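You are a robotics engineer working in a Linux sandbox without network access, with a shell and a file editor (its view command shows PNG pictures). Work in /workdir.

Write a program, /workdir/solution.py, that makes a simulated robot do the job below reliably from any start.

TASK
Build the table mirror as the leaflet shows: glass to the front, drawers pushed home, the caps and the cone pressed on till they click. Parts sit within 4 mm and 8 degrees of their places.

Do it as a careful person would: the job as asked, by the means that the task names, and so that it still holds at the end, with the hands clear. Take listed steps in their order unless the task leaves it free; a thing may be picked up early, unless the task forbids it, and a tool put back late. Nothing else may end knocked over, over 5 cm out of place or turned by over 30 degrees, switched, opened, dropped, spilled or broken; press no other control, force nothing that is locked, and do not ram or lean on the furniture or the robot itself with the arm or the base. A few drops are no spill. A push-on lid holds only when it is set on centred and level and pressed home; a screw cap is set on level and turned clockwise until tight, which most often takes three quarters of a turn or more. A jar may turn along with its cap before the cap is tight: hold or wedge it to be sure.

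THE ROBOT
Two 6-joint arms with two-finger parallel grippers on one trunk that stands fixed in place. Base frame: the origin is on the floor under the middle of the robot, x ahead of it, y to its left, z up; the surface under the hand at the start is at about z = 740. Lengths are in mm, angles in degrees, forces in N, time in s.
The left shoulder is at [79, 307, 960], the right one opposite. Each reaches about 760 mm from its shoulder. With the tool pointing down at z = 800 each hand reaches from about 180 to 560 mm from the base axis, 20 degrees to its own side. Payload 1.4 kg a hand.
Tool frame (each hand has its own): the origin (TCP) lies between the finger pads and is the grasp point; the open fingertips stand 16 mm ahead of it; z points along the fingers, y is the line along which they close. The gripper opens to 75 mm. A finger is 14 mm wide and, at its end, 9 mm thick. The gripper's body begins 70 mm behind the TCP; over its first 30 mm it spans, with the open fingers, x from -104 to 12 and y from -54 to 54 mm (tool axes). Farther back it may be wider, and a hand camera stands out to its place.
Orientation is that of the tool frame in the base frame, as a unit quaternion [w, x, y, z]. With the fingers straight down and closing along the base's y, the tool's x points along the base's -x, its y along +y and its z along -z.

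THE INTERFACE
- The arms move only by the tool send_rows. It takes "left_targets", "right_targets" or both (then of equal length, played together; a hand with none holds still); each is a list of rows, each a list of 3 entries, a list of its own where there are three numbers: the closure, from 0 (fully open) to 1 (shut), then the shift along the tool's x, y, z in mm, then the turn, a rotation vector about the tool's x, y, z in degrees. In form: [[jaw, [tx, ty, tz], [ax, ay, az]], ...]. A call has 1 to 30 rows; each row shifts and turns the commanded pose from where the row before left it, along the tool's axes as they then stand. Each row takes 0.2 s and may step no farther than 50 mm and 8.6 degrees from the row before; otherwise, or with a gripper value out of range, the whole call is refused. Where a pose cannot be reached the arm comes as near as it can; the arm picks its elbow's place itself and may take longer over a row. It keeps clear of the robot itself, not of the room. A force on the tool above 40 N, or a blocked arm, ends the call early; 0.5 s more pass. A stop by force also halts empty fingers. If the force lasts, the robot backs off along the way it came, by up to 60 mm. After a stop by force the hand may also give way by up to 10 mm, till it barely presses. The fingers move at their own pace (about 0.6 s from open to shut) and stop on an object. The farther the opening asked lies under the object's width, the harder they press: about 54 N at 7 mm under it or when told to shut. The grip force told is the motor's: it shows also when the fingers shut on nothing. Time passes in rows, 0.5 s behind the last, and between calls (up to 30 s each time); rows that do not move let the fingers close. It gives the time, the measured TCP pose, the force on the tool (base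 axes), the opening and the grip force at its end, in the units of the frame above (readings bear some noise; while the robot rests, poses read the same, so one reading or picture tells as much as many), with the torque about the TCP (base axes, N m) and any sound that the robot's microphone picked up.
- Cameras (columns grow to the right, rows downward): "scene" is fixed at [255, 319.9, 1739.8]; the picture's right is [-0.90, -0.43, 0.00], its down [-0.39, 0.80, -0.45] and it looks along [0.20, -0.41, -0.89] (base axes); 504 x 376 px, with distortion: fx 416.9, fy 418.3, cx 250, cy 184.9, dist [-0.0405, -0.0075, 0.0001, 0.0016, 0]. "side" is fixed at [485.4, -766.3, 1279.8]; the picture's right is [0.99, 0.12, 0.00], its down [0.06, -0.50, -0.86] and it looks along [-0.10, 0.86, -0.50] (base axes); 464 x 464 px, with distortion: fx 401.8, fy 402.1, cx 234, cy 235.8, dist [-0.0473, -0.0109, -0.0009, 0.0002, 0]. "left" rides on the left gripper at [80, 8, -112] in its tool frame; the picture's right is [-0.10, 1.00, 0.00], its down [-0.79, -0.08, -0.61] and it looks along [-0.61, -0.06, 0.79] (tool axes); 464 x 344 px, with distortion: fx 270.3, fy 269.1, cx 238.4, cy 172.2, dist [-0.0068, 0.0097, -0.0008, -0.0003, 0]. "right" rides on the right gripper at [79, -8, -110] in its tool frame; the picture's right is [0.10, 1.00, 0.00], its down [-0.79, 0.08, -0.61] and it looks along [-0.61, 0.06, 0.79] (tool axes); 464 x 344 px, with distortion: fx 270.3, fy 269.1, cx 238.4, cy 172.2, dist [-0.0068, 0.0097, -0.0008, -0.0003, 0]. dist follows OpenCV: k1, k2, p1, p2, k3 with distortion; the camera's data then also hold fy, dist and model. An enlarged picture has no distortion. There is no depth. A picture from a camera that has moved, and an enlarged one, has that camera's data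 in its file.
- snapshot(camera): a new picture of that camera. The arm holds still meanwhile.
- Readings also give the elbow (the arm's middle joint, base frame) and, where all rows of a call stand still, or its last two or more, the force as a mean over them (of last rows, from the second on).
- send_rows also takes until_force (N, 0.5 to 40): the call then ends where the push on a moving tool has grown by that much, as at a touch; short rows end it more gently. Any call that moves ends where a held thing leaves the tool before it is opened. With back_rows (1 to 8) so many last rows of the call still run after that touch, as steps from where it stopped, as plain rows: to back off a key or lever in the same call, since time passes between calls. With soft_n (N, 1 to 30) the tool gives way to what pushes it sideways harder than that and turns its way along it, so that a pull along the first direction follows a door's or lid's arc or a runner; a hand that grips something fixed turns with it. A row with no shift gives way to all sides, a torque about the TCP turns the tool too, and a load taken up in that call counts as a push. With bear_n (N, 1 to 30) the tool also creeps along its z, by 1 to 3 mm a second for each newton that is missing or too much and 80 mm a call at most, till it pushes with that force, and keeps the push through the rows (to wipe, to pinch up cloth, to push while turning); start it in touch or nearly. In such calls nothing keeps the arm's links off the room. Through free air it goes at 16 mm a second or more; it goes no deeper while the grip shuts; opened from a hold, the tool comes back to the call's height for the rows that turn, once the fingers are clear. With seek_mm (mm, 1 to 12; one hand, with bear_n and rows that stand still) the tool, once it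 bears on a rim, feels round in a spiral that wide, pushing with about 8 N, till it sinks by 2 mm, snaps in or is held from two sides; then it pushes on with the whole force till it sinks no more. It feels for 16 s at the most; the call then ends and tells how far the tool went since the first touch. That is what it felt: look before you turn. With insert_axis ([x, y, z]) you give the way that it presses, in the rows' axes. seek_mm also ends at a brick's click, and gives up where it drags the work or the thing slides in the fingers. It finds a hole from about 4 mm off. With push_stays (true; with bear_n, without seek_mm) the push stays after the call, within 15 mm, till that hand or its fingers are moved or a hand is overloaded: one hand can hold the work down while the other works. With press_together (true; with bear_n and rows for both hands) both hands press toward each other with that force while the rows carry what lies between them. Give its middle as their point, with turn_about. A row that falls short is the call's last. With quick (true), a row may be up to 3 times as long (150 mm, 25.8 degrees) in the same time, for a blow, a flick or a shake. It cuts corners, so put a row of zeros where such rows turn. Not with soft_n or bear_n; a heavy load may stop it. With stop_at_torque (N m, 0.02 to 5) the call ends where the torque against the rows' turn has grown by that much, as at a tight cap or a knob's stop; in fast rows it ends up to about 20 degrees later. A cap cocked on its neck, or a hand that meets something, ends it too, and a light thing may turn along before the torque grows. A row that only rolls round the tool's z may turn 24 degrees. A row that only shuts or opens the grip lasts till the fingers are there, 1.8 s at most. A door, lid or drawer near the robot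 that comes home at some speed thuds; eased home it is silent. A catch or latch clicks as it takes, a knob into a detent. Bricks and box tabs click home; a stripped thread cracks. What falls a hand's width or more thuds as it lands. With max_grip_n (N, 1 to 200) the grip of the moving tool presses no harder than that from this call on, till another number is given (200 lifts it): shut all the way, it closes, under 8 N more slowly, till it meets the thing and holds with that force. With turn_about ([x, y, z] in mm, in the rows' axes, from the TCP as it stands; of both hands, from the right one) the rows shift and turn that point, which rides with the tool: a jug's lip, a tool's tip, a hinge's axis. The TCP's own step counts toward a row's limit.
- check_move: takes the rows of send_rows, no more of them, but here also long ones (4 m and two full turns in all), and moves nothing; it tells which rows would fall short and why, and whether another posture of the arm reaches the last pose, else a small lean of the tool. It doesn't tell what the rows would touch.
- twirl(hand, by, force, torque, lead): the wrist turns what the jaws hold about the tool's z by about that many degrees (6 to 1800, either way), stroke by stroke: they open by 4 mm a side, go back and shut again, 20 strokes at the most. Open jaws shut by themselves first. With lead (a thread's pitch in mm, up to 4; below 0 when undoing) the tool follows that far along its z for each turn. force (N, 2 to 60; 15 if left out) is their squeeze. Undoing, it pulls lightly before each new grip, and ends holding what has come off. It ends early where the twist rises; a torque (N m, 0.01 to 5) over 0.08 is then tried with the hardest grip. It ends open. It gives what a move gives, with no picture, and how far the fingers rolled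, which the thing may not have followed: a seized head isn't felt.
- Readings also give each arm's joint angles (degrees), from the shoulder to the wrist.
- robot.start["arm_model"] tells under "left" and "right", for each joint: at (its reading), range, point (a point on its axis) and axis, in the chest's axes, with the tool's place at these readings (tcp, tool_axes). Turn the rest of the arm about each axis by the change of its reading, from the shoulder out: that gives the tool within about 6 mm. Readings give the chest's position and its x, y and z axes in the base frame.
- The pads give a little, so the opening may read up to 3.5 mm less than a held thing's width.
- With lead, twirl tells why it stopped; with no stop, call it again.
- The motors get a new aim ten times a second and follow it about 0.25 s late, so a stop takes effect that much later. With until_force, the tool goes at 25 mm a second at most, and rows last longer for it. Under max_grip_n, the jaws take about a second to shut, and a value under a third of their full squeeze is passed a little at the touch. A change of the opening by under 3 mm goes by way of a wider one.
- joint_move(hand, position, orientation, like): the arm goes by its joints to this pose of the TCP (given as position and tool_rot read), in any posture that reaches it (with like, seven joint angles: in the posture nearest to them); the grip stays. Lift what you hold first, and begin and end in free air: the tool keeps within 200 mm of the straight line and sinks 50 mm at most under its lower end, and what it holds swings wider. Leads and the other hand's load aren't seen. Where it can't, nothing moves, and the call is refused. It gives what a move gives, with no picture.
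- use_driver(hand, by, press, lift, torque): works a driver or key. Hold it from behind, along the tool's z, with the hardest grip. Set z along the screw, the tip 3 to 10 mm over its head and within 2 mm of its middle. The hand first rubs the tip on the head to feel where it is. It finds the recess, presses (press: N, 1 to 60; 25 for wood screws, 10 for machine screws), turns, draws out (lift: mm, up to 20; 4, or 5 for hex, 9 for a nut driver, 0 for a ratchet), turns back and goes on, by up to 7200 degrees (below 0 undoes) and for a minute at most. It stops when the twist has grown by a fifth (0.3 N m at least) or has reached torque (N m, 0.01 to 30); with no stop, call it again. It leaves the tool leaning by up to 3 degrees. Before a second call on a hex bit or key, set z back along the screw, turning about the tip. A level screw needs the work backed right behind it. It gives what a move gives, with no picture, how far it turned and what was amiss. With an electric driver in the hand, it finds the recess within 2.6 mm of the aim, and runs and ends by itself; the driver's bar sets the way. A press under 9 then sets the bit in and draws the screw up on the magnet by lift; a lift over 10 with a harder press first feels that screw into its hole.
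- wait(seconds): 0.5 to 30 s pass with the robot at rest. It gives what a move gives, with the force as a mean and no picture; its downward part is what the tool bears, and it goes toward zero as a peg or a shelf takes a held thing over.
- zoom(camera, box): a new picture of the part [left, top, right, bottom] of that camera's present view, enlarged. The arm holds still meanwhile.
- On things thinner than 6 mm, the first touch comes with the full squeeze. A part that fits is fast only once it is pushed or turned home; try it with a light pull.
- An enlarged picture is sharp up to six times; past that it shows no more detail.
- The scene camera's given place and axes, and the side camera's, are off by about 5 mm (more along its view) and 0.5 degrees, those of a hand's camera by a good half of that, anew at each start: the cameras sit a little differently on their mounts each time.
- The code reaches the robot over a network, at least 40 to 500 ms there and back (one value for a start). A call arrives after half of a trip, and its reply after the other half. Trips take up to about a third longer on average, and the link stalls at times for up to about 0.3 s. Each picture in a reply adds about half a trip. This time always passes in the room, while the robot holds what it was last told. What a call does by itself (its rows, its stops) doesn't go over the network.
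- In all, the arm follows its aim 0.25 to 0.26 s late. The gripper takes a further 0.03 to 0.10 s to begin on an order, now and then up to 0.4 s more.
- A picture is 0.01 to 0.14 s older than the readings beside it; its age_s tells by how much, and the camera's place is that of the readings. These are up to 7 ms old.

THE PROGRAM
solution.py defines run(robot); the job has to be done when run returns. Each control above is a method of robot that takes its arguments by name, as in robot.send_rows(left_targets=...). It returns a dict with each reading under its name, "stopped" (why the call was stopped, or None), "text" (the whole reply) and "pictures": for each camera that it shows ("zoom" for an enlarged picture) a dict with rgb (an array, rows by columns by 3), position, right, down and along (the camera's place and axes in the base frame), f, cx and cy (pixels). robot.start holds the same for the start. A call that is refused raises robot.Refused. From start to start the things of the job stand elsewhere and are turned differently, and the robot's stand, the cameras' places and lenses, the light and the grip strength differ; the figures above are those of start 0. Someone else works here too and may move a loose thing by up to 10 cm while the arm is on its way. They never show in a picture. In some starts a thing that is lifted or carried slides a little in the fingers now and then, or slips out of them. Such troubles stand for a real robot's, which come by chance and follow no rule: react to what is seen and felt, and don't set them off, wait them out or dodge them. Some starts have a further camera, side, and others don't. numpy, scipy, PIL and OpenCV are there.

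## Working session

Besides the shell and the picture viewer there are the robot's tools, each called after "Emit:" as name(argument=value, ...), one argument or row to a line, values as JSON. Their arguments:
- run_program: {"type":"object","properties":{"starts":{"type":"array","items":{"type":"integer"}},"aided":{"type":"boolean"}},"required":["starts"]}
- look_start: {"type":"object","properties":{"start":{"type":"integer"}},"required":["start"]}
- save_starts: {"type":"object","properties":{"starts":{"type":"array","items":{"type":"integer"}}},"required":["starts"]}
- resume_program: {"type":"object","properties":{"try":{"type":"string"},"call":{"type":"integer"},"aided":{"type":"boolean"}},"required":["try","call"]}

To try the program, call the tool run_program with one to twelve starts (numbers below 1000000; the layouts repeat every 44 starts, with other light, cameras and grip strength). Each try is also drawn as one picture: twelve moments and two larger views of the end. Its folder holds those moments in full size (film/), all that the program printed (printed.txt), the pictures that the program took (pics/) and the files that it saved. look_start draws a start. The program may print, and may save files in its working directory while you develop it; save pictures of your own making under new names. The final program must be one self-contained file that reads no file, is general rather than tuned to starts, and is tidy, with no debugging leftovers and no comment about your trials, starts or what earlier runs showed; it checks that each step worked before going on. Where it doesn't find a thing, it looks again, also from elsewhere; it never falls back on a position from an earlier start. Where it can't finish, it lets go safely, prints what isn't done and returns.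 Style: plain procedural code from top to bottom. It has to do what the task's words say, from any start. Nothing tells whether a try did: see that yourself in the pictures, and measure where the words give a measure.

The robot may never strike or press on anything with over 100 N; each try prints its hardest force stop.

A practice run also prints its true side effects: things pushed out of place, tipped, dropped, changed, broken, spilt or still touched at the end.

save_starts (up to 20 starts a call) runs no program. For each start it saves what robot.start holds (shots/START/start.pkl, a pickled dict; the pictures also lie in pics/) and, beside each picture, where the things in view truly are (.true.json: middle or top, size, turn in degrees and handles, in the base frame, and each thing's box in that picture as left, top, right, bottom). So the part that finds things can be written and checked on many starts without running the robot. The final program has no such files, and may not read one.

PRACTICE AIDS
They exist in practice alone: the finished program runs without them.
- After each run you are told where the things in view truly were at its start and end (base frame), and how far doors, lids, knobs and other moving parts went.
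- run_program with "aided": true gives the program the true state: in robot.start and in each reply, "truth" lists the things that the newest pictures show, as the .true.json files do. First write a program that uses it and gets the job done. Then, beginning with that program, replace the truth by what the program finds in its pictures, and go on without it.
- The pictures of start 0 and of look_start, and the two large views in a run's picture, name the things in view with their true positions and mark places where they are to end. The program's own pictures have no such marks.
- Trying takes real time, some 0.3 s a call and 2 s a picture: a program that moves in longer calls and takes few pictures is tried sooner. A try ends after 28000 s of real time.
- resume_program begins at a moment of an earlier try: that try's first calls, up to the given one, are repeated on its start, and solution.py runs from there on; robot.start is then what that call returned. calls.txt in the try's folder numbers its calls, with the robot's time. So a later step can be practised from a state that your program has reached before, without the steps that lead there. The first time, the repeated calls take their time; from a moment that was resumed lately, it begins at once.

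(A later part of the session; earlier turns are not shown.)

```bash
cd /workdir && cat src/find.py
```

```text
from see import *
from parts import *


# ---------------------------------------------------------------- finding the parts in a view

PLACE, DOUBT = {}, {}      # pose and covariance of each thing that is found
SEATED = {}                # the parts that are on the chest, with their poses in its frame
UNSURE = set()             # the parts that were lost and have only been seen from afar since
PHANTOMS = []              # where a part seemed to be and was not
PARTS = ['chest', 'mirror', 'post 1', 'post 2', *DRAWERS, 'dish', 'cone', 'cap 1', 'cap 2']
FOUND = 0.33               # least score of a fit that counts
TRUNK = (SHAPES['trunk'], np.eye(4))


def thing(name):
    return shape_of(name), PLACE[name]


def riders_of(name):
    """What moves along with a thing, as (shape, pose in its frame)."""
    return [(shape_of(n), T) for n, T in SEATED.items() if name == 'chest']


def screens(but=(), grow=1.5):
    """What may hide a thing, as (shape, pose, margin)."""
    return [thing(name) + (grow,) for name in PLACE if name != 'board' and name not in but]


def body_of(name):
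    """The names that move as one with a thing."""
    return [name, *SEATED] if name == 'chest' else [name]


def unsteady():
    """The parts on the chest whose places there are not sure."""
    return [name for name in SEATED if name not in DONE or name == 'mirror']


def firm_body(name):
    return [thing(other) for other in body_of(name) if other not in unsteady()]


def leeway(name, across, turn):
    """A covariance for a thing that may have been pushed about on what it stands on."""
    upright = kind_of(name) in ROUND and PLACE[name][2, 2] > 0.9
    tilt = turn * (0.04 if name == 'chest' else 0.15)
    return spread(across, across, 0.15 * across, tilt, tilt, 0.01 if upright else turn)


def settle_on(name, T, cov):
    PLACE[name] = T
    DOUBT[name] = cov + leeway(name, 0.6, 0.4)
    if name == 'chest':
        level, doubt = support(shape_of(name), pose(T[:3, 3], (0, 0, yaw_of(T))))
        PLACE[name] = level if doubt[0] < 1 else T
        PLACE.update({rider: PLACE[name] @ seat for rider, seat in SEATED.items()})


def set_on_chest(name, seat):
    SEATED[name], PLACE[name] = seat, PLACE['chest'] @ seat


def unseat(name):
    """Count a part that was on the chest as loose again."""
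    DONE.discard(name)
    if SEATED.pop(name, None) is not None:
        DOUBT[name] = leeway(name, 2, 2) + spread(0, 0, 1.5, 2, 2, 0)


def forget(name):
    for lost in body_of(name):
        PLACE.pop(lost, None)


def covered(view, things, grow, but=None):
    """Mask of the pixels on the things' solids, but for those of one colour."""
    mask = np.zeros(view['rgb'].shape[:2], np.uint8)
    for shape, T in things:
        for solid, colour in zip(shape['solids'], shape['colours']):
            uv, depth = project(view, apply(T, solid))
            if depth.min() > 10 and colour != but:
                cv2.fillConvexPoly(mask, cv2.convexHull(uv.round().astype(np.int32)), 1)
    return cv2.dilate(mask, np.ones((2 * grow + 1,) * 2, np.uint8)) > 0


def set_cast(view, pts):
    """Take the camera's colour cast from the felt that is seen at these points."""
    uv = project(view, pts)[0]
    u, v = uv[in_picture(view, uv)].round().astype(int).T
    a, b, light = (channel[v, u] for channel in chroma(view['rgb']))
    a, b = a - COLOURS['felt'][0], b - COLOURS['felt'][1]
    felt = (np.abs(a) < 0.11) & (np.abs(b) < 0.12) & (light > 3.7) & (light < 5.2)
    if felt.sum() > 30:
        view['cast'] = (float(np.median(a[felt])), float(np.median(b[felt])))


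def felt_points():
    return apply(PLACE['board'], box(np.linspace(-280, 280, 40), np.linspace(-130, 130, 20), (0,)))


def find_board(view):
    """The pose of the rectangle that best matches the felt in the view, or None."""
    cell, n, middle = 5.0, 301, np.array([450.0, 0.0, FELT_Z])
    grid = box((np.arange(n) - n // 2) * cell, (np.arange(n) - n // 2) * cell, (0,))
    felt, best = colour_map(view, 'felt') - 0.3, (-1.0, None)
    for yaw in np.arange(-135.0, -44.0, 3.0):
        T = pose(middle, (0, 0, yaw))
        at = project(view, apply(T, grid))[0].reshape(n, n, 2).astype(np.float32)
        fill = cv2.blur(cv2.remap(felt, at, None, cv2.INTER_LINEAR), (int(300 / cell), int(600 / cell)))
        best = max(best, (fill.max(), T @ pose(grid[fill.argmax()])), key=lambda b: b[0])
    fit = locate([view], [(SHAPES['board'], best[1])], [], spread(10, 10, 2, 0.3, 0.3, 2), 3000)
    return fit['move'] @ best[1] if best[0] > 0.1 and fit['score'] > 0.2 else None


def lies_over(name, point):
    return name in PLACE and (np.abs(apply(inv(PLACE[name]), point)[:2]) < shape_of(name)['half'][:2]).all()


def support(shape, T):
    """The pose let down on what is under it, and its doubt in height and tilt."""
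    corners = apply(T, shape['corners'])
    over = (np.abs(apply(inv(PLACE['board']), corners)[:, :2]) - (300, 150)).max(axis=1)
    down = shifted(T, (0, 0, -corners[:, 2].min() + shape['feet'] * max(T[2, 2], 0)))
    for name, height in TOPS.items():
        if shape is not shape_of(name) and lies_over(name, middle_of(shape, T)):
            return shifted(down, (0, 0, FELT_Z + height)), (2.0, 4.0, 4.0)
    if over.max() < 8 or over.min() > 0:
        return shifted(down, (0, 0, FELT_Z if over.min() < 0 else TABLE_Z)), (0.3, 0.4, 0.4)
    tilt = 0.6 * np.degrees(np.arctan(8 / np.ptp(shape['corners'][:, :2], axis=0).min() * 2))
    return shifted(down, (0, 0, FELT_Z - 2)), (2.0, tilt, tilt)


def blobs(view, name, count):
    """Where the most of a thing's colour lies that no known thing accounts for, near the board."""
    colour, size, height = PATCHES[kind_of(name)]
    white = colour == 'white'
    like = colour_map(view, colour or name.split()[0]) * ~covered(view, [s[:2] for s in screens()], 1, None if white else 'white')
    if 'mask' in view:
        like *= ~view['mask']
    rows, cols = like.shape
    pixels = box(np.arange(cols), np.arange(rows), (0,))[:, :2]
    where = at_height(view, pixels, FELT_Z + height)
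    near = (np.abs(apply(inv(PLACE['board']), where)[:, :2]) < ((330, 215) if white else (420, 330))).all(axis=1)
    scale = view['K'][0, 0] / np.median(project(view, where[near])[1]) if near.any() else 1.0
    fine, coarse = (cv2.GaussianBlur(like, (0, 0), s * size * scale) for s in (0.3, 0.8))
    like = (fine - 0.8 * coarse) * near.reshape(cols, rows).T
    peaks = (like == cv2.dilate(like, np.ones((int(0.8 * size * scale) | 1,) * 2, np.uint8))) & (like > 0.02)
    peaks = np.flatnonzero(peaks.T)
    peaks = peaks[np.argsort(-like.T.ravel()[peaks])[:count]]
    higher = at_height(view, pixels[peaks], FELT_Z + CHEST_TOP + height)
    return [high if lies_over('chest', high) else low for low, high in zip(where[peaks], higher)]


def guesses(name, spots, fallen):
    """Poses, with covariances, in which a thing may stand in the stand or at the spots, or lie there after a fall."""
    shape, kind = shape_of(name), kind_of(name)
    out = [(PLACE['stand'] @ seat, spread(1.5, 1.5, 0.5, 2, 2, 2)) for seat in STAND_SEATS.get(kind, []) if 'stand' in PLACE]
    across = 0.15 * PATCHES[kind][1] + 2
    for turn in [(0, 0, 0)] * (fallen or kind not in STAND_SEATS) + FALLEN.get(kind, []) * fallen:
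        step = 360 if kind in ROUND and turn[0] % 180 == 0 else 30 if kind in ROUND else 15
        for spot in spots:
            for yaw in range(0, 360, step):
                T = pose(turn=(0, 0, yaw)) @ pose(turn=turn)
                T, doubt = support(shape, shifted(T, spot - apply(T, shape['middle'])))
                doubt = np.maximum(doubt, np.array([3, 5, 5]) * any(turn))
                out.append((T, spread(across, across, *doubt, 0.4 * step if step < 360 else 0.01)))
    return out


def seek(views, name, spots, fallen):
    """Search the views for a thing, and settle on the pose that the most of its edges speak for."""
    forget(name)
    shape, others = shape_of(name), screens()
    body = [(shape, np.eye(4))] + riders_of(name)
    taken = [middle_of(*thing(other)) for other in PLACE if other not in ('board', 'stand')] + PHANTOMS
    ranked, tried, best = [], [], 0
    for T, cov in guesses(name, spots, fallen):
        if all(np.linalg.norm(middle_of(shape, T) - p) > 12 for p in taken):
            for score, M in search(views[-1], moved(T, body), others, middle_of(shape, T), cov, 300, keep=0):
                ranked.append((score + 0.03 * T[2, 2], M @ T, cov))
    for _, T, cov in sorted(ranked, key=lambda r: -r[0]):
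        if len(tried) < (14 if fallen else 5) and not any(np.less(gap_between(T, other), (8, 25)).all() for other in tried):
            tried.append(T)
            fit = locate(views, moved(T, body), others, cov, 600)
            whole = sum(outline(view, moved(T, body), border=-500)[2].sum() for view in views)
            merit = fit['amount'] * (fit['score'] * (1 + 0.05 * T[2, 2]) - 0.3)
            if fit['score'] * min(1, 1.4 * fit['amount'] / whole) > FOUND and merit > best:
                best = merit
                settle_on(name, fit['move'] @ T, fit['cov'])


def joined(tiles, pts, mm_per_px):
    """One view of the space round the points, upright to the board, from pictures of one fixed camera."""
    eye, middle = tiles[0]['cam'][:3, 3], (pts.min(axis=0) + pts.max(axis=0)) / 2
    along = unit(middle - eye)
    down = unit(np.cross(along, PLACE['board'][:3, 0]))
    cam = shifted(np.eye(4), eye)
    cam[:3, :3] = np.c_[np.cross(down, along), down, along]
    f = np.linalg.norm(middle - eye) / mm_per_px
    c = apply(inv(cam), pts)
    uv = f * c[:, :2] / c[:, 2:]
    K = np.array([[f, 0, -uv[:, 0].min()], [0, f, -uv[:, 1].min()], [0, 0, 1]])
    size = tuple(int(n) for n in np.ptp(uv, axis=0))
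    total = weight = 0
    for tile in tiles:
        H = K @ cam[:3, :3].T @ tile['cam'][:3, :3] @ np.linalg.inv(tile['K'])
        inset = [np.minimum(np.arange(n), np.arange(n)[::-1]) for n in tile['size'][::-1]]
        w = (np.minimum.outer(*inset).clip(0, 25) * (tile['K'][0, 0] / f) ** 6).astype(np.float32)
        w = cv2.warpPerspective(w, H, size)[..., None] + 1e-12
        total = total + w * cv2.warpPerspective(tile['rgb'], H, size, flags=cv2.INTER_CUBIC, borderMode=cv2.BORDER_REPLICATE)
        weight = weight + w
    return view_of((total / weight).astype(np.uint8), K, cam)
```

```bash
cd /workdir && cat src/cell.py
```

```text
from find import *
from kin import *


# ---------------------------------------------------------------- the robot, and where its hands truly are

JOB = {}       # the robot, its last readings, its cameras
ARM = {}       # for each hand: its calibration, its camera's mount, the opening asked
HELD = {}      # the part in a hand: hand, name, pose in the tool's frame, way of holding it
DONE = set()   # the parts that are known to sit as they should
ROOM_MIDDLE = pose((400, 0, FELT_Z))
DRIFT = 0.2    # degrees by which a joint's error wanders with the posture


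class Trouble(Exception):
    """A step did not go as planned."""


def command(control, **arguments):
    try:
        reply = getattr(JOB['robot'], control)(**arguments)
    except JOB['robot'].Refused as refusal:
        raise Trouble(f'the robot refused: {refusal}')
    if 'left_position' in reply:
        JOB['now'] = reply
    JOB['heard'] += ' ' + str(reply.get('heard', ''))
    return reply


def read_pose(hand):
    w, x, y, z = JOB['now'][hand + '_tool_rot']
    T = shifted(np.eye(4), JOB['now'][hand + '_position'])
    T[:3, :3] = Rotation.from_quat([x, y, z, w]).as_matrix()
    return T


def read_joints(hand):
    return inverse(hand, read_pose(hand))


def read_gap(hand):
    return JOB['now'][hand + '_finger_gap']


def errors_of(x):
    """Joint, tool and base errors in a calibration vector."""
    return x[:6] + x[6:12], pose(x[12:15], x[15:18]), ROOM_MIDDLE @ pose(x[18:21], x[21:]) @ inv(ROOM_MIDDLE)


def pose_at(hand, q, x=None):
    """The tool's true pose at these joint readings."""
    joints, tool, base = errors_of(ARM[hand]['x'] if x is None else x)
    return base @ forward(hand, q + joints) @ tool


def joints_for(hand, T):
    """The joint readings that truly give this tool pose, or these."""
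    joints, tool, base = errors_of(ARM[hand]['x'])
    return inverse(hand, inv(base) @ T @ inv(tool)) - joints


def tool_pose(hand):
    return pose_at(hand, read_joints(hand))


def begin(robot):
    for store in (JOB, ARM, HELD, SEATED, DONE, PLACE, DOUBT, UNSURE, PHANTOMS):
        store.clear()
    JOB.update(robot=robot, now=robot.start, lens={}, fix={}, heard='', troubles=0)
    command('wait', seconds=0.5)
    for hand in SIDE:
        view = take_view(hand)
        ARM[hand] = {'x': np.zeros(24), 'q': read_joints(hand), 'gap': 75.0,
                     'mount': inv(read_pose(hand)) @ view['told'], 'lens': {'K': view['K'], 'size': view['size']},
                     'P': spread(*[2.5] * 6, *[DRIFT] * 6, 2, 2, 3, 0.4, 0.4, 0.4, 9, 9, 5, 0.4, 0.4, 0.6)}


def hand_doubt(hand, pivot):
    """How the tool moves, about the pivot, with each number of the calibration; this ages with the posture."""
    arm, q = ARM[hand], read_joints(hand)
    fade = np.ones(24)
    fade[6:12] = np.exp(-0.02 - np.abs(q - arm['q']).max() / 25)
    arm['x'], arm['q'] = arm['x'] * fade, q
    arm['P'] = arm['P'] * np.outer(fade, fade) + np.diag(DRIFT ** 2 * (1 - fade ** 2))
    back = inv(pose_at(hand, q))
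    return np.array([as_vector(pose_at(hand, q, arm['x'] + 0.1 * d) @ back, pivot) / 0.1 for d in np.eye(24)]).T


def learn(hand, H, error, cov):
    """Take in a measured error of the tool's pose, with the covariance that is left of it."""
    arm = ARM[hand]
    before = H @ arm['P'] @ H.T
    gain = arm['P'] @ H.T @ np.linalg.inv(before)
    arm['x'] = arm['x'] + gain @ error
    arm['P'] = arm['P'] - gain @ (before - cov) @ gain.T


# ---------------------------------------------------------------- looking

def camera_pose(camera, told):
    return tool_pose(camera) @ ARM[camera]['mount'] if camera in ARM else JOB['fix'].get(camera, np.eye(4)) @ told


def take_view(camera, box=None):
    if box is None:
        view = make_view(command('snapshot', camera=camera)['pictures'][camera])
    else:
        view = make_view(command('zoom', camera=camera, box=[int(round(b)) for b in box])['pictures']['zoom'])
    view['cam'] = camera_pose(camera, view['told'])
    view.update(cast=JOB['lens'].get(camera, (0, 0)), shaded=camera in ARM)
    return view


def sight_of(hand, T):
    """The view, without a picture, that the hand's camera has with the tool at T."""
    return dict(ARM[hand]['lens'], cam=T @ ARM[hand]['mount'])


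def zoom_on(hand, pts):
    """An enlarged view that holds the points."""
    wide = sight_of(hand, tool_pose(hand))
    uv = np.clip(project(wide, pts)[0], 0, wide['size'])
    size = wide['size'] * np.clip((np.ptp(uv, axis=0) / wide['size']).max() * 1.2, 1 / 3.5, 1)
    corner = np.clip((uv.min(axis=0) + uv.max(axis=0) - size) / 2, 0, wide['size'] - size)
    return take_view(hand, np.r_[corner, corner + size])


def load_of(hand, T):
    """What the hand at pose T carries, as a list of (shape, pose)."""
    if HELD.get('hand') != hand:
        return []
    return moved(T @ HELD['T'], [(shape_of(HELD['name']), np.eye(4))] + riders_of(HELD['name']))


def held_pose():
    return tool_pose(HELD['hand']) @ HELD['T']


def hands_in_view():
    """The grippers, their load and the trunk, as (shape, pose, margin)."""
    parts = [part for hand in SIDE for part in gripper_at(tool_pose(hand), read_gap(hand)) + load_of(hand, tool_pose(hand))]
    return [part + (1.2,) for part in parts + [TRUNK]]


def match_room(views, name, slack, others, pivot, cov, start, move=np.eye(4)):
    """Lay all known things on the views, from first guesses of their shared motion and of the named one's own."""
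    names = [other for other in PLACE if other != name and other not in SEATED]
    riders = [rider for rider in unsteady() if rider in PLACE]
    groups = [firm_body(other) for other in [name] + names] + [[thing(rider)] for rider in riders]
    slacks = [slack] + [DOUBT[other] for other in names] + [spread(3, 3, 1.5, 1.5, 1.5, 1.5)] * len(riders)
    moves = [start, move] + [np.eye(4)] * len(names) + [move if name == 'chest' else np.eye(4)] * len(riders)
    fit = adjust(views, groups, slacks, others, pivot, cov, moves)
    return dict(fit, matched=fit['share'] @ fit['amount'])


def check_glass(view, others):
    """Turn the mirror's pose about if the view shows its painted back where the glass should be."""
    T = PLACE['mirror']
    pts = apply(T, along_y(np.vstack([circle(r, -5) for r in (20, 40)])))
    pts = pts[in_picture(view, project(view, pts)[0])]
    u, v = project(view, pts[unhidden(view, pts, [], others + screens(['mirror']))])[0].round().astype(int).T
    if len(u) > 20 and unit((T - view['cam'])[:3, 3]) @ T[:3, 1] > 0.4 and colour_map(view, 'rose')[v, u].mean() > 0.75:
        PLACE['mirror'] = T @ ABOUT
        unseat('mirror')
        raise Trouble('the mirror faces the other way')


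def look(hand, name='board', near=(), anew=False):
    """Find the hand's camera among the known things, the named one from it, and what the hand holds.

    near gives points worth an enlarged view; anew says that the thing may have been pushed about.
    Tells whether the thing is 'found', 'hidden' or 'gone', or whether the view is 'unclear'.
    """
    pivot = apply(tool_pose(hand), (-20, 0, -100))
    H = hand_doubt(hand, pivot)
    cov, slack = H @ ARM[hand]['P'] @ H.T, DOUBT[name] + anew * leeway(name, 1.5, 1)
    T, views, others = tool_pose(hand), [take_view(hand)], hands_in_view()
    views[0]['mask'] = covered(views[0], [other[:2] for other in others[:-1]], 3)
    starts = search(views[0], [thing(n) for n in PLACE], others, pivot, 1.5 * cov, 4000, keep=2)
    fit = max((match_room(views, name, slack, others, pivot, cov, M) for _, M in starts), key=lambda f: f['matched'], default=None)
    verdict = 'found' if fit and fit['matched'] > max(40, 0.35 * fit['amount'].sum()) else 'unclear'
    shared, move = fit['moves'][:2] if verdict == 'found' else (np.eye(4), np.eye(4))
    if verdict == 'found':
        set_cast(views[0], apply(shared, felt_points()))
        JOB['lens'][hand] = views[0]['cast']
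    if verdict == 'found' and anew:
        body = moved(shared, [thing(n) for n in body_of(name)])
        around = others + [(shape, shared @ at, grow) for shape, at, grow in screens(body_of(name))]
        seen = locate(views, body, around, slack + leeway(name, 5, 3.5))
        if seen['score'] > FOUND and seen['amount'] > 8:
            move = inv(shared) @ seen['move'] @ shared
            step = as_vector(move, middle_of(*thing(name)))
            slack = slack + np.outer(step, step)
        else:
            verdict = 'hidden' if outline(views[0], body, around)[2].sum() < 1.2 * shape_of(name)['radius'] / 4 else 'gone'
    if len(near) and verdict in ('found', 'hidden'):
        views.append(zoom_on(hand, apply(shared, near)))
    if verdict != 'unclear':
        fit = match_room(views, name, slack, others, pivot, cov, shared, move)
        shared = fit['moves'][0]
        learn(hand, H, as_vector(inv(shared), pivot), fit['covs'][0])
    if verdict == 'found' and name != 'board':
        settle_on(name, fit['moves'][1] @ PLACE[name], fit['covs'][1])
    JOB['views'] = [dict(view, cam=inv(shared) @ view['cam']) for view in views]
    if verdict == 'found' and 'mirror' in PLACE:
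        check_glass(JOB['views'][0], others)
    if HELD.get('hand') == hand:
        find_held(inv(shared) @ T)
    return verdict


def measure(name, seat, play):
    """Find a part round a seat on the chest in the last look's views, given its play there.

    Gives its pose in the chest's frame, its score, and whether enough of it is in view to tell.
    """
    part = (shape_of(name), PLACE['chest'] @ seat)
    others = hands_in_view() + screens([name], -0.3)
    cov = cov_about(play, PLACE['chest'] @ pose(middle_of(part[0], seat)), middle_of(*part))
    views = sorted(JOB['views'], key=lambda view: outline(view, [part], others)[2].sum())
    fit = locate(views, [part], others, cov, 1000, False)
    plain = outline(views[-1], [part], others)[2].sum() > 12
    return inv(PLACE['chest']) @ fit['move'] @ part[1], fit['score'], plain


def shift_held(T, fit):
    if fit['score'] > FOUND:
        HELD['T'] = inv(T) @ fit['move'] @ T @ HELD['T']
        HELD['way'] = dict(HELD['way'], G=inv(HELD['T']))


def find_held(T):
    """Measure in the last look's views how the held part lies in the fingers of the tool at T; it may have slid there."""
    part = load_of(HELD['hand'], T)
    others = [finger + (1.0,) for finger in gripper_at(T, read_gap(HELD['hand']))] + screens()
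    middle = middle_of(*part[0])
    usual, slid = (cov_about(c, T, middle) for c in (spread(1, 0.7, 1, 0.6, 1.5, 0.6), spread(5, 0.7, 5, 0.6, 9, 0.6)))
    fit, wider = (locate(JOB['views'], part, others, cov, tries, False) for cov, tries in ((usual, 600), (slid, 3000)))
    shift_held(T, wider if wider['share'] > fit['share'] + 0.08 and wider['score'] > fit['score'] else fit)


def look_across(hand, near):
    """The holding hand's camera cannot tell well how far off things are: measure its load from this other hand."""
    view, T = zoom_on(hand, near), tool_pose(HELD['hand'])
    load = load_of(HELD['hand'], T)
    others = hands_in_view() + screens([name for name in body_of('chest') if name not in unsteady()])
    chest = locate([view], firm_body('chest'), others, spread(2.5, 2.5, 1.5, 0.3, 0.3, 0.8), 1500, False)
    if chest['score'] > FOUND:
        view['cam'] = inv(chest['move']) @ view['cam']
        ray = np.r_[3 * unit(near.mean(axis=0) - apply(T, ARM[HELD['hand']]['mount'][:3, 3])), 0, 0, 0]
        others = [finger + (2.0,) for finger in gripper_at(T, read_gap(HELD['hand']))] + screens()
        shift_held(T, locate([view], load, others, spread(0.8, 0.8, 0.8, 1, 1, 1) + np.outer(ray, ray), 1000, False))


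def tune_mount(hand, cov):
    """Correct the camera's mount by where it sees the fingers; gives the covariance that is left."""
    wide, T = take_view(hand), tool_pose(hand)
    parts = gripper_at(T, read_gap(hand))
    tips = apply(T, box((-20, 8), (-read_gap(hand) / 2 - 8, read_gap(hand) / 2 + 8), (-25, 15)))
    if cov is None:
        cov = cov_about(spread(3.5, 3.5, 3.5, 0.25, 0.25, 0.25), wide['cam'], middle_of(*parts[0]))
    fit = locate([zoom_on(hand, tips), wide], parts[:2], [parts[2] + (2.0,)], cov, 2500, False)
    if fit['share'] < 0.6:
        return cov
    ARM[hand]['mount'] = inv(T) @ inv(fit['move']) @ wide['cam']
    return 2 * fit['cov']


def overview(camera):
    """A fixed camera's sharp view of the board and the table round it."""
    wide = take_view(camera)
    if 'board' not in PLACE:
        PLACE['board'] = find_board(wide)
        if PLACE['board'] is None:
            del PLACE['board']
            return None
    ground = apply(PLACE['board'], box(np.linspace(-370, 370, 20), np.linspace(-200, 280, 13), (0,)))
    above = apply(PLACE['board'], box((-300, 300), (-150, 150), (130,)))
    uv = project(wide, ground)[0]
    uv = uv[in_picture(wide, uv)]
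    size = wide['size'] * min(1, 1.15 * wide['K'][0, 0] / project(wide, PLACE['board'][:3, 3])[1])
    counts = np.ceil((np.ptp(uv, axis=0) - 4) / (size - 4)).astype(int)
    tiles = [wide]
    for x, y, _ in box(*(np.linspace(a, b, n) for a, b, n in zip(uv.min(axis=0), uv.max(axis=0) - size, counts)), (0,)):
        corner = np.clip((x, y), 0, wide['size'] - size)
        if ((uv > corner + 6) & (uv < corner + size - 6)).all(axis=1).any():
            tiles.append(take_view(camera, np.r_[corner, corner + size]))
    view = joined(tiles, np.vstack([ground, above]), 1.2)
    set_cast(view, felt_points())
    JOB['lens'][camera] = view.get('cast', (0, 0))
    if camera not in JOB['fix']:
        DOUBT.setdefault('board', spread(10, 10, 0.05, 0.02, 0.02, 2))
        eye, cov = view['cam'][:3, 3], spread(6, 6, 9, 0.5, 0.5, 0.5)
        starts = search(view, [thing(name) for name in PLACE], [], eye, cov, keep=1)
        fit = match_room([view], 'board', DOUBT['board'], [], eye, cov, starts[0][1])
        JOB['fix'][camera] = inv(fit['moves'][0])
        view['cam'] = JOB['fix'][camera] @ view['cam']
        PLACE['board'], DOUBT['board'] = fit['moves'][1] @ PLACE['board'], spread(0.7, 0.7, 0.1, 0.03, 0.03, 0.1)
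    return view


def take_stock(view, names):
    """See that the named things are where they were, and search the view for the others, which may have fallen."""
    for name in [name for name in names if name in PLACE]:
        group = body_of(name)
        fit = locate([view], [thing(n) for n in group], screens(group), DOUBT[name] + leeway(name, 3, 2))
        if fit['score'] > FOUND:
            settle_on(name, fit['move'] @ PLACE[name], fit['cov'])
        elif name != 'stand':
            forget(name)
    for name in [name for name in names if name not in PLACE]:
        fallen = kind_of(name) in FALLEN and (name in DOUBT or JOB['troubles'] > 0)
        seek([view], name, blobs(view, name, 8 if kind_of(name) in ROUND else 3), fallen)
        if name not in PLACE and kind_of(name) == 'cap' and fallen:
            tops = [apply(PLACE[top], box(range(-75, 76, 15), range(-45, 46, 15), (0,))) for top in TOPS if top in PLACE]
            seek([view], name, [spot for top in tops for spot in top], False)
        if fallen:
            UNSURE.add(name)
```

```bash
cd /workdir && sed -n 1,330p src/job.py
```

```text
from plan import *

MOST_TROUBLES = 10

# ---------------------------------------------------------------- getting to know the table

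def loose():
    """The things that should lie on the table, the big ones first."""
    names = ['chest', *DRAWERS, 'stand', 'mirror', 'post 1', 'post 2', 'dish', 'cone', 'cap 1', 'cap 2']
    return [name for name in names if name not in SEATED and name != HELD.get('name')]


def survey():
    """Park the arms and find the things with the fixed cameras."""
    for hand in SIDE:
        park(hand)
    names = loose()
    for camera in [camera for camera in ('scene', 'side') if camera in JOB['robot'].start['pictures']]:
        view = overview(camera) if names else None
        if view is not None:
            take_stock(view, names)
            note_elbow_room()
        names = [name for name in names if name not in PLACE]
    if 'board' not in PLACE:
        raise Trouble('the felt board is not found')


def calibrate(hand):
    """Learn where the hand and its camera truly are from looks at the board."""
    s, cov, good = SIDE[hand], None, 0
    park(OTHER[hand])
    for x, y, heading, gap in ((190, -20, 15, 75), (70, -40, 55, 52), (170, -60, -20, 75), (120, 0, 35, 75), (220, -70, 0, 75)):
        T = viewpoint(hand, apply(PLACE['board'], (-s * x, y, 20)), (310, 340, 280), [-s * heading], (6, 16, 26))
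        if T is None:
            continue
        ARM[hand]['gap'] = gap
        travel(hand, T)
        if good < 2:
            cov = tune_mount(hand, cov)
        good += look(hand) == 'found'
        if good == 3:
            ARM[hand]['tuned'] = True
            return
    raise Trouble(f'the {hand} camera cannot make out the board')


def require(*names):
    """Search with the hands' cameras for those of the things that the fixed cameras do not show."""
    for hand, s in SIDE.items():
        for x, y, heading in ((0, -60, 30), (0, 110, 50), (200, 110, 0), (200, -70, 0), (330, 0, -45), (-130, 0, 70)):
            missing = [name for name in names if name not in PLACE and name != HELD.get('name')]
            if not missing:
                return
            T = viewpoint(hand, apply(PLACE['board'], (-s * x, y, 0)), (300, 360), -s * (heading + np.array([0, 25, -25])))
            if T is not None and HELD.get('hand', hand) == hand:
                go_to_look(hand, T)
                if look(hand) == 'found':
                    take_stock(JOB['views'][0], missing)
                    note_elbow_room()
    missing = [name for name in names if name not in PLACE and name != HELD.get('name')]
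    if missing:
        PHANTOMS.clear()
        raise Trouble('not found: ' + ', '.join(missing))


def views_round(spot, headings, count):
    """Hands and poses for looking at a spot from different sides; the hand that is out already comes first."""
    hands, views = sorted(SIDE, key=lambda hand: -np.abs(read_joints(hand) - PARKED).max()), []
    for heading in headings:
        poses = ((hand, viewpoint(hand, spot, (260, 310, 380), heading + np.array([0, 12, -12]), (12, 24, 0, 36))) for hand in hands)
        views += [view for view in poses if view[1] is not None][:1]
        if len(views) == count:
            break
    return views


def go_to_look(hand, T):
    park(OTHER[hand])
    ARM[hand]['gap'] = 75
    travel(hand, T)


def examine(name):
    """Look closely, from two sides, at how a part lies."""
    spot, views = middle_of(*thing(name)), []
    for hand, T in views_round(spot, (30, -30, 70, -70, 0, 110, -110), 4):
        if len(views) < 2 and not out_of_sight(hand, T, spot, [name]):
            go_to_look(hand, T)
            if look(hand, near=spot + (shape_of(name)['radius'] + 12) * box((-0.8, 0.8), (-0.8, 0.8), (-0.5, 0.5))) == 'found':
                views.append(JOB['views'][-1])
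    UNSURE.discard(name)
    if views:
        seek(views, name, [spot], True)
    if name not in PLACE:
        PHANTOMS.append(spot)
        raise Trouble(f'the {name} is not where it seemed to be')


# ---------------------------------------------------------------- taking and putting down

def take(name, plan, lift=None):
    hand, way = plan['hand'], plan['way']

    def stops():
        part = PLACE[name] @ plan['turn']
        return stops_of(part, way, lift_of(name, part) if lift is None else lift)

    park(OTHER[hand])
    ARM[hand]['gap'] = opening(name, way)
    for _ in range(4):
        travel(hand, stops()[2])
        verdict = look(hand, name, apply(stops()[0], box((-25, 25), (-35, 35), (-15, 15))), True)
        if verdict != 'found' and JOB.get('missed') != name:
            JOB['missed'] = name
            raise Trouble(f'the {name} is not seen where it was')
        if np.less(gap_between(tool_pose(hand), stops()[2]), (9, 5)).all():
            break
    JOB['missed'] = None
    if reach_cost(hand, stops()) > plan['cost'] + 5:
        raise Trouble(f'the {name} lies too far out for this grip')
    ARM[hand]['way out'] = stops()[2]
    if slide(hand, stops()[2] @ pose((0, 0, 3)), stops()[0] @ pose((0, 0, -7)), step=8, until_force=18):
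        raise Trouble(f'the hand met something on its way to the {name}')
    look(hand, name)
    held, lifted, _ = stops()
    move_to(hand, held, 5)
    play(hand, [[1.0, [0, 0, 0], [0, 0, 0]]], max_grip_n=40)
    if not max(way['width'] - 5.5, 1.0) < read_gap(hand) < way['width'] + 2.5:
        PHANTOMS.extend([middle_of(*thing(name))] * (verdict != 'found'))
        forget(name)
        raise Trouble(f'the fingers did not close on the {name}')
    off = inv(tool_pose(hand)) @ held
    off = pose(off[:3, 3] * (1, 0, 1), rotvec(off) * (0, 1, 0))
    HELD.update(hand=hand, name=name, T=off @ inv(way['G']), way=way)
    forget(name)
    ARM[hand]['way out'] = lifted
    slide(hand, lifted, step=7)


def see_place(onto, near=()):
    """Look at the held part and its place; the chest is watched by the free hand too, whose view is the wider."""
    hand = HELD['hand']
    if onto and look(OTHER[hand], 'chest', anew=True) != 'found':
        raise Trouble(f"the place for the {HELD['name']} is not where it was")
    look(hand, 'chest' if onto else 'board', near)
    if onto and len(near):
        look_across(OTHER[hand], near)


def approach(goal, shift, onto=()):
    """Bring the held part before its goal, along -shift; goal gives the part's pose from what is known at the time."""
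    hand, name = HELD['hand'], HELD['name']

    def tool():
        return shifted(goal(), shift + 6 * unit(shift)) @ inv(HELD['T'])

    park(OTHER[hand])
    travel(hand, stand_off(hand, tool()))
    if onto:
        watch(tool())
    see_place(onto)
    if (np.isinf(reach_cost(hand, stops_of(goal(), HELD['way'], shift)))
            or place_room(hand, name, HELD['way'], goal(), shift, list(onto)) < 0):
        raise Trouble(f'the {name} cannot be put there as it lies in the fingers')
    travel(hand, tool())


def line_up(goal, shift, spots, onto=(), rough=False):
    """Hold the part clear of its goal by the shift, and correct by sight till these spots of it are true."""
    hand, out = HELD['hand'], unit(shift)
    for tries in range(4):
        see_place(onto, np.vstack([apply(goal(), spots), apply(held_pose(), spots)]))
        T = shifted(goal(), shift) @ inv(HELD['T'])
        ARM[hand]['way out'] = shifted(T, 3 * out)
        off = np.linalg.norm(np.cross(apply(held_pose(), spots) - apply(goal(), spots), out), axis=1).max()
        if tries == 3 or (off < 1.3 and tries) or (off < 3 and rough):
            return
        slide(hand, shifted(T, 3 * out), shifted(T, -2 * out), step=3)


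def insert(part, shift, beyond, limit, radius):
    """Ease the held part to this pose, and so far beyond, circling at the mouth so that it does not catch there.

    A part that bears on a rim from above skids away from the shoulder, so the circle draws toward that.
    Ends where the arm stays behind by more than the limit; gives the way that the part has still to go.
    """
    hand, T, out = HELD['hand'], part @ inv(HELD['T']), unit(shift)
    depth = np.linalg.norm(shift) - CLEAR
    u, inward = unit(np.cross(out, (1, 2, 3))), out[2] * toward_shoulder(hand, T)
    stops = [shifted(T, out * (depth + 2 - 6.5 * s) + inward * max(0.4, 3 * s - 1.2)
                     + radius * min(1, 6 * s, 6 - 6 * s) * (u * np.cos(19 * s) + np.cross(out, u) * np.sin(19 * s)))
             for s in np.linspace(0, 1, 22)]
    for left in np.linspace(max(depth - 7, -beyond), -beyond, 1 + int(np.ceil(max(depth - 9, 0) / 16))):
        lag = -push(hand, *stops, shifted(T, left * out)) @ out
        stops = []
        if lag > limit:
            break
    return left + lag


def hook_in(part):
    """Set the held dish into its ring: one edge first, along to the wall, then level. Gives the way still to go."""
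    hand, T = HELD['hand'], part @ inv(HELD['T'])

    def tipped(toward, angle, shift, height):
        edge = part[:3, 3] + 22 * toward
        return motion(np.r_[shift * toward + height * UP, angle * np.cross(UP, toward)], edge) @ T

    ahead = unit(np.cross(T[:3, 1], UP))
    toward = max(ahead, -ahead, key=lambda way: margin_of(joints_for(hand, tipped(way, 9, -4, 2))))
    path = ((9, -4, 8), (9, -4, 1), (9, 3.5, 1), (3, 3, 0.5), (0, 1.5, -1.5))
    return -1.5 - push(hand, *(tipped(toward, *stop) for stop in path), step=5)[2]


def let_go():
    """Take the push off the part, open the fingers and stand back."""
    hand, way = HELD['hand'], HELD['way']
    if ARM[hand].get('aim') is not None:
        slide(hand, tool_pose(hand), step=2)
    HELD.clear()
    ARM[hand]['way out'] = tool_pose(hand) @ way['back']
    set_gap(hand, way['width'] + 10)
    slide(hand, ARM[hand]['way out'], step=9)


def put_down(goal):
    hand, name, lift = HELD['hand'], HELD['name'], lift_of(HELD['name'], goal)
    approach(lambda: goal, lift)
    low = shifted(goal, max(2 - over_ground(hand_at(hand, goal @ inv(HELD['T']), read_gap(hand))[:2]), 0) * UP)
    line_up(lambda: low, lift, shape_of(name)['corners'], rough=name != 'mirror')
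    push(hand, shifted(low, 0.8 * lift) @ inv(HELD['T']), shifted(low, -1.5 * UP) @ inv(HELD['T']))
    let_go()
    PLACE[name] = goal
    settle_on(name, goal, leeway(name, 2, 2) + spread(0, 0, 1, 0.5, 0.5, 0))
    if tilt_of(goal) > 3:
        examine(name)
    elif look(hand, name, apply(goal, shape_of(name)['corners']), True) != 'found':
        raise Trouble(f'the {name} does not stand where it was put')


def put_by(name, avoid=None):
    """Put a part, which may be in the hand already, at a free place and facing the robot as far as may be."""
    if HELD and HELD['name'] != name:
        put_by(HELD['name'], avoid)
    goals, costs = spare_poses(name, avoid)
    plan = None if lies_flat(name) else plan_carry(name, goals, costs + askew(goals) * (kind_of(name) not in ROUND), 20 * UP)
    plan = plan or (plan_rescue(name) if name != 'chest' else None)
    if plan is None:
        raise Trouble(f'the {name} cannot be put by')
    if not HELD:
        take(name, plan)
    put_down(plan['goal'])


def fetch(name, goals, costs, shift, onto=()):
    """Take a part so that it can be brought to one of the goals, putting it by on the way if need be."""
    if HELD and HELD['name'] != name:
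        put_by(HELD['name'], lane_of(PLACE['chest']) if onto else None)
    for detours in range(5):
        plan = plan_carry(name, goals, costs, shift, onto)
        awkward = plan is None or (plan['cost'] > np.min(costs) + 7 and not detours)
        detour = plan_detour(name, goals, costs, shift, onto) if awkward else None
        if detour and (plan is None or detour['cost'] + 2 < plan['cost']):
            plan = detour
        if plan is None and (lies_flat(name) or not detours and (HELD or kind_of(name) not in STAND_SEATS)):
            put_by(name)
            continue
        if plan is None:
            break
        if not HELD:
            take(name, plan)
        if plan is not detour:
            return plan['goal']
        put_down(plan['goal'])
    JOB['cramped'] = bool(onto)
    raise Trouble(f'the {name} cannot be brought to its place')


# ---------------------------------------------------------------- checking the parts on the chest

SURE = 0.45     # the score from which one view of a part is enough
# how a part may lie off its seat (spreads along and about the chest's axes)
PLAY = {'drawer': (0.7, 4, 0.25, 0.3, 0.3, 0.7), 'cone': (2, 2, 2, 3, 3, 0.01), 'dish': (2, 2, 1.5, 4, 4, 0.01),
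        'post': (1, 1, 3, 1.5, 1.5, 1), 'mirror': (4, 0.8, 1.5, 2, 1, 0.7), 'cap': (2, 2, 2.5, 3, 3, 0.01)}
# how far off its seat it may be seen
GOOD_ENOUGH = {'drawer': (4, 2, 4), 'cone': (4, 4, 5), 'dish': (3.5, 3.5, 3), 'post': (4, 4, 4), 'mirror': (2.5, 5, 5), 'cap': (4.5, 4.5, 6)}


def seat_near(name, at):
    """The seat for a part that is nearest to this pose on the chest."""
    seats = [seat @ turn for seat in seats_of(name) for turn in twins(name)]
    return min(seats, key=lambda seat: sum(gap_between(seat, at)))


def settled(name, at):
    """The seat of a part that was measured at this pose; the mirror and the drawers keep what they have of their play."""
    seat = seat_near(name, at)
    free = {'mirror': (1, 0, 0), 'drawer': (0, at[1, 3] < seat[1, 3], 0)}.get(kind_of(name), 0)
    return shifted(seat, (at - seat)[:3, 3] * free)


def sits_well(name, at):
    seat = seat_near(name, at)
    off = middle_of(shape_of(name), at) - middle_of(shape_of(name), seat)
    turn = tilt_of(at) if kind_of(name) in ROUND else gap_between(seat, at)[1]
    return np.linalg.norm(off / GOOD_ENOUGH[kind_of(name)]) < 1 and turn < 6


def inspect(names, hand=None):
    """See that the parts sit as they should, from where the hand is or else from other sides.

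    Those that do count as done; the others stay where they are seen, or are lost.
    """
    best, absent = dict.fromkeys(names, (0, None)), set()
    headings = yaw_of(PLACE['chest']) + np.array([90, 55, 125, 20, 160, -90, -55, -125, -10, -170])
    for hand, T in [(hand, None)] * bool(hand) + views_round(apply(PLACE['chest'], (0, 0, 80)), headings, 3):
        unsure = [name for name, (score, at) in best.items() if score < SURE or not sits_well(name, at)]
        if not unsure:
            break
        if T is not None:
            go_to_look(hand, T)
        near = np.vstack([apply(PLACE[name], shape_of(name)['corners']) for name in unsure])
        verdict = look(hand, 'chest', near, True)
        if verdict == 'gone' and T is not None:
            raise Trouble('the chest is not where it was')
        for name in unsure * (verdict == 'found'):
            at, score, plain = measure(name, SEATED[name], spread(*PLAY[kind_of(name)]))
            if score > max(best[name][0], FOUND):
                best[name] = score, at
            elif plain:
```

```bash
cd /workdir && sed -n 330,630p src/job.py
```

```text
            elif plain:
                absent.add(name)
    for name, (score, at) in best.items():
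        if at is None and name in absent:
            unseat(name)
        elif at is None or sits_well(name, at):
            set_on_chest(name, SEATED[name] if at is None else settled(name, at))
            DONE.add(name)
        else:
            set_on_chest(name, at)
            DONE.discard(name)
    amiss = [name for name in names if name not in DONE]
    if amiss:
        raise Trouble('not well seated: ' + ', '.join(amiss))


# ---------------------------------------------------------------- the leaflet's steps

def in_lane(chest, names):
    """Those of the loose parts that lie in the room which the work needs round the chest."""
    lane = lane_of(chest)[:, None, :2]
    return [name for name in names if name in PLACE and name not in SEATED
            and np.linalg.norm(lane - apply(PLACE[name], shape_of(name)['probes'])[:, :2], axis=2).min() < 9]


def set_chest():
    """Stand the chest where the work on it is easy, with the dish out of the way; elsewhere, if it was cramped."""
    cramped = JOB.pop('cramped', False)
    for name in in_lane(PLACE['chest'], DRAWERS)[:cramped * (JOB['troubles'] % 2)]:
        return put_by(name, lane_of(PLACE['chest']))
    poses = board_poses(12, range(-60, 61, 10))
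    costs = chest_costs(poses) + 12 * cramped * alike(poses, PLACE['chest'], 0.3, 40)
    present = chest_costs(PLACE['chest'][None])[0] if tilt_of(PLACE['chest']) < 2 and not cramped else np.inf
    stays = present <= costs.min() + (20 if SEATED else 4)
    best = PLACE['chest'] if stays else poses[costs.argmin()]
    for name in in_lane(best, ['dish']):
        put_by(name, lane_of(best))
    if not stays:
        near = alike(poses, best, 0.2, 25) & (costs < costs.min() + 3)
        put_down(fetch('chest', poses[near], costs[near], 20 * UP))


def went_in(name, part, shift, attempt):
    """Try to put the held part in its seat; a cap or the cone is pressed on till it clicks."""
    hand, kind, radius = HELD['hand'], kind_of(name), min(1.6 + 0.5 * attempt, 3)
    JOB['heard'] = ''
    if kind == 'drawer':
        room = min(distance_between(finger, thing('chest')) for finger in hand_at(hand, part @ inv(HELD['T']), 58)[:2])
        return insert(part, shift, np.clip(1.2 * room - 3, -6, 8), 2.8 + 0.4 * attempt, 1.6) < 9
    if kind == 'dish':
        return hook_in(part) < 1.3 + attempt
    left = insert(part, shift, 1.5, 4, radius)
    if kind in ('post', 'mirror'):
        return left < 7
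    for press in (3.5, 5.5, 7.5, 9.5):
        if left < DEPTH[kind] - 2 and 'snap' not in JOB['heard']:
            push(hand, shifted(part, -press * UP) @ inv(HELD['T']))
    return 'snap' in JOB['heard'] or (left < 2.5 and attempt > 0)


def slide_mirror(hand, x):
    """Slide the held mirror, which is so far off the middle, along its tabs."""
    if abs(x) > 1:
        slide(hand, shifted(tool_pose(hand), 1.5 * UP - x * PLACE['chest'][:3, 0]), step=1.5)


def bring(name, seat):
    """Fetch a part, put it in its seat and let go of it; gives the hand that did so."""
    kind = kind_of(name)
    spots = {'drawer': box((-29, 29), (DRAWER_LENGTH,), (0, 31)), 'post': square((0, 0), 7, (0, 22)),
             'mirror': box((-80, 80), (0,), (-TAB_HALF,))}.get(kind, circle(shape_of(name)['half'][0], 0, n=8))
    onto = ['chest'] + [n for n in SEATED if kind in ('mirror', 'cap') and kind_of(n) in ('post', 'mirror') and n != name]
    unseat(name)
    entry, shift = entry_of(name, seat)
    goals = PLACE['chest'] @ entry @ twins(name)
    goal = fetch(name, goals, np.zeros(len(goals)), PLACE['chest'][:3, :3] @ shift, onto)
    entry = entry @ twins(name)[np.abs(goals - goal).sum(axis=(1, 2)).argmin()]
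    hand = HELD['hand']
    across = (1, 0, 0) if kind == 'drawer' else unit((inv(PLACE['chest']) @ goal @ inv(HELD['T']))[:3, 1] * (1, 1, 0))
    other = unit(np.cross(shift, across))
    approach(lambda: PLACE['chest'] @ entry, PLACE['chest'][:3, :3] @ shift, onto)
    for attempt, (a, b) in enumerate([(0, 0), (0, 0), (0, 2), (0, -2), (1.5, 0), (-1.5, 0), (0, 4), (0, -4)]):
        aside = pose(a * np.array(across) + b * other * (0.6 if kind == 'drawer' else 1))
        line_up(lambda: PLACE['chest'] @ aside @ entry, PLACE['chest'][:3, :3] @ shift, spots, onto)
        if went_in(name, PLACE['chest'] @ aside @ entry, PLACE['chest'][:3, :3] @ shift, attempt):
            if name == 'mirror':
                see_place(onto, apply(held_pose(), spots))
                slide_mirror(hand, (inv(PLACE['chest']) @ held_pose())[0, 3])
            at = inv(PLACE['chest']) @ held_pose()
            set_on_chest(name, shifted(seat, (0, (at - seat)[1, 3], 0)) if kind == 'drawer' else entry)
            let_go()
            if kind in ('cone', 'cap') and JOB['heard'].rfind('snap') <= JOB['heard'].rfind('pop'):
                raise Trouble(f'the {name} has not clicked on')
            return hand
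        slide(hand, ARM[hand]['way out'], step=4)
    put_by(name)
    raise Trouble(f'the {name} does not go into its seat')


def plan_push(name):
    """The best hand, and its pose in the drawer's frame, for pushing on the drawer's knob with shut fingers."""
    home, options = PLACE['chest'] @ seats_of(name)[0], [(np.inf, None, None)]
    for aside, pitch, lean in [(0, 54, 0), *box((-90, -65, 65, 90), (0, 18, 34), (0, 15, 30))]:
        G = pose((0, 0, 17), (lean, 0, 0)) @ tool_down((0, 0, 0), 90 + aside, pitch) @ pose((0, 0, -11))
        G = shifted(G, (0, -13 - apply(G, box((-7, 7), (-10, 10), (7, 15)))[:, 1].max(), 0))
        stops = [home @ shifted(G, (0, 3, 0))] + [PLACE[name] @ shifted(G, (0, -14, z)) for z in (0, 25)]
        for hand in SIDE:
            cost = reach_cost(hand, stops) + np.abs(joints_for(hand, stops[1]) - read_joints(hand)).max() / 50 + abs(lean - 15) / 40
            if cost < min(options, key=lambda option: option[0])[0] and room_round(hand_at(hand, stops[0], 0), [name]) > 1.5:
                room = min(min(room_round(hand_at(hand, T, 0)[2:]), trunk_room(hand, T), arm_room(hand, T),
                               over_ground(hand_at(hand, T, 0)[2:]) - 6,
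                               room_round(hand_at(hand, T, 0)[:2], ['chest', *SEATED])) for T in stops)
                options.append((cost + room_cost(room), hand, G))
    cost, hand, G = min(options, key=lambda option: option[0])
    if np.isinf(cost):
        JOB['cramped'] = True
        raise Trouble(f'the {name} cannot be reached to push it home')
    return hand, G


def see_drawer(hand, name):
    """Measure a drawer that stands out of its bay."""
    if look(hand, 'chest', apply(PLACE[name], box((-36, 36), (-15, 25), (0, 40))), True) != 'found':
        raise Trouble('the chest is not where it was')
    at, score, _ = measure(name, SEATED[name], spread(0.8, 5, 1.5, 3, 0.4, 0.8))
    if score < FOUND:
        unseat(name)
        raise Trouble(f'the {name} is not seen in its bay')
    set_on_chest(name, at)


def push_home(name):
    """Push a drawer by its knob to its stop; the light chest may give way a little."""
    home = seats_of(name)[0]
    hand, G = plan_push(name)
    park(OTHER[hand])
    ARM[hand]['gap'] = 0
    travel(hand, PLACE[name] @ shifted(G, (0, -20, 22)))
    if look(hand, 'chest', anew=True) in ('gone', 'unclear'):
        raise Trouble('the chest is not where it was')
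    ARM[hand]['way out'] = PLACE[name] @ shifted(G, (0, -20, 22))
    slide(hand, PLACE[name] @ shifted(G, (0, -14, 0)), step=6)
    move_to(hand, PLACE[name] @ shifted(G, (0, -7, 0)), 4)
    out = max((home - SEATED[name])[1, 3], 0)
    for y in np.linspace(-out, 3 + min(JOB['troubles'], 3), int(out / 20) + 2)[1:]:
        if push(hand, PLACE['chest'] @ home @ shifted(G, (0, y, 0))) @ PLACE['chest'][:3, 1] > 7:
            break
    set_on_chest(name, home)
    slide(hand, PLACE[name] @ shifted(G, (0, -14, 0)), PLACE[name] @ shifted(G, (0, -20, 22)), step=6)


def in_bay(name):
    """Whether a drawer lies deep enough in its bay to be pushed home."""
    at = inv(PLACE['chest'] @ seats_of(name)[0]) @ PLACE[name]
    return abs(at[0, 3]) < 5 and -62 < at[1, 3] < 4 and abs(at[2, 3]) < 11 and np.linalg.norm(rotvec(at)) < 14


def fit_drawer(name):
    if name not in SEATED:
        see_drawer(bring(name, seats_of(name)[0]), name)
    push_home(name)
    inspect([name])


def centre_mirror():
    """Slide the mirror along its tabs to the middle."""
    seat, x = seats_of('mirror')[0], SEATED['mirror'][0, 3]
    unseat('mirror')
    plan = plan_carry('mirror', (PLACE['chest'] @ seat)[None], 0, UP, ['chest', *SEATED])
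    if plan is None:
        raise Trouble('the mirror cannot be reached')
    take('mirror', dict(plan, turn=np.eye(4)), 0.5 * UP)
    slide_mirror(plan['hand'], x)
    set_on_chest('mirror', seat)
    let_go()


def fit_mirror():
    seat = seats_of('mirror')[0]
    off = (inv(PLACE['chest']) @ PLACE['mirror'] - seat)[:3] if 'mirror' in PLACE else np.inf
    if (np.abs(off) < [(0.2, 0.2, 0.2, 13), (0.2, 0.2, 0.2, 4), (0.2, 0.2, 0.2, 4)]).all():
        set_on_chest('mirror', inv(PLACE['chest']) @ PLACE['mirror'])
        centre_mirror()
    else:
        bring('mirror', seat)
    inspect(['mirror'])


def waiting(kind):
    return [name for name in PARTS if kind_of(name) == kind and name not in DONE]


def vacant(kind):
    """The seats for this kind of part in which none is done."""
    taken = [SEATED[name][0, 3] for name in DONE if kind_of(name) == kind]
    return [seat for seat in SEATS[kind] if all(abs(x - seat[0, 3]) > 30 for x in taken)]


def bother(name, seat):
    """How ill it suits to go on with this part and seat.

    What is begun comes first, then what is easy; but the farther socket comes before the nearer, whose post would bar the way.
    """
    if name == HELD.get('name') or (name in SEATED and gap_between(SEATED[name], seat)[0] < 60):
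        return -1000.0
    if kind_of(name) in ROUND:
        return np.linalg.norm((PLACE[name] - PLACE['chest'] @ seat)[:2, 3])
    entry, shift = entry_of(name, seat)
    errand = name, PLACE['chest'] @ entry @ twins(name), 0, PLACE['chest'][:3, :3] @ shift, ['chest']
    plan = plan_carry(*errand) or plan_detour(*errand)
    cost = plan['cost'] if plan else 1000
    return cost - (kind_of(name) == 'post') * np.linalg.norm(apply(PLACE['chest'], seat[:3, 3]) - PLACE.get('stand', seat)[:3, 3]) / 10


def next_step():
    """Do the first step of the leaflet that is still open; tells whether there was one."""
    kind = next((kind for kind in ('drawer', 'cone', 'dish', 'post', 'mirror', 'cap') if waiting(kind)), None)
    if HELD.get('name') == 'chest':
        put_by('chest')
    require('chest', *waiting(kind))
    for name in sorted(UNSURE & set(PLACE)):
        examine(name)
    for name in DRAWERS:
        if name in PLACE and name not in SEATED and in_bay(name):
            set_on_chest(name, inv(PLACE['chest']) @ PLACE[name])
    if all(name in DRAWERS or (name in DONE and kind_of(name) != 'post') for name in SEATED) and JOB.pop('chest unset', False):
        set_chest()
    elif kind == 'drawer':
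        fit_drawer(min(waiting(kind), key=lambda name: bother(name, seats_of(name)[0])))
    elif kind == 'mirror':
        fit_mirror()
    elif kind:
        name, seat = min(((name, seat) for name in waiting(kind) for seat in vacant(kind)), key=lambda pair: bother(*pair))
        inspect([name], bring(name, seat))
    else:
        inspect(PARTS[1:])
    return kind is not None


def recover():
    """Get the hands out of the way and take a new look at everything."""
    command('wait', seconds=1.0)
    if HELD and not still_held():
        HELD.clear()
    for hand in SIDE:
        way_out = ARM[hand].pop('way out', None)
        if way_out is not None:
            set_gap(hand, ARM[hand]['gap'])
            slide(hand, way_out, step=6)
        if np.abs(read_joints(hand) - PARKED).max() > 4 and tool_pose(hand)[2, 3] < 960:
            slide(hand, raised(hand, tool_pose(hand), np.clip(990 - tool_pose(hand)[2, 3], 0, 90)), step=10)
    survey()
    for hand in SIDE:
        if not ARM[hand].get('tuned'):
            calibrate(hand)
    JOB['chest unset'] = True


def lay_down():
    """Lower what is held, however it lies in the fingers, on to the freest place in reach, and let go of it."""
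    hand, name = HELD['hand'], HELD['name']
    corners = apply(held_pose(), shape_of(name)['corners'])
    parts = np.array([shifted(held_pose(), spot - np.r_[corners.mean(axis=0)[:2], corners[:, 2].min()])
                      for spot in board_poses(20, (0,))[:, :3, 3]])
    tools = parts @ inv(HELD['T'])
    T = tools[(reach_cost(hand, [tools, along(tools, 30 * UP)]) - np.minimum(free_room(name, parts), 50)).argmin()]
    travel(hand, shifted(T, 30 * UP))
    slide(hand, shifted(T, -2 * UP), step=3, until_force=8)
    let_go()


def wind_up():
    """Put down what is still held and take the hands away."""
    for action in (recover, lambda: HELD and put_by(HELD['name']), lambda: HELD and lay_down(), recover):
        try:
            action()
        except Trouble as trouble:
            print('Trouble:', trouble)


def run(robot):
    cv2.setNumThreads(1)
    begin(robot)
    most_done = 0
    while JOB['troubles'] < MOST_TROUBLES:
        try:
            recover()
            while next_step():
                if len(DONE) > most_done:
                    most_done, JOB['troubles'] = len(DONE), 0
            for hand in SIDE:
                park(hand)
            print('The mirror is built.')
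            return
        except Trouble as trouble:
            print('Trouble:', trouble)
            JOB['troubles'] += 1
    wind_up()
    print('Not done:', ', '.join(name for name in PARTS[1:] if name not in DONE) or 'the last check')
```

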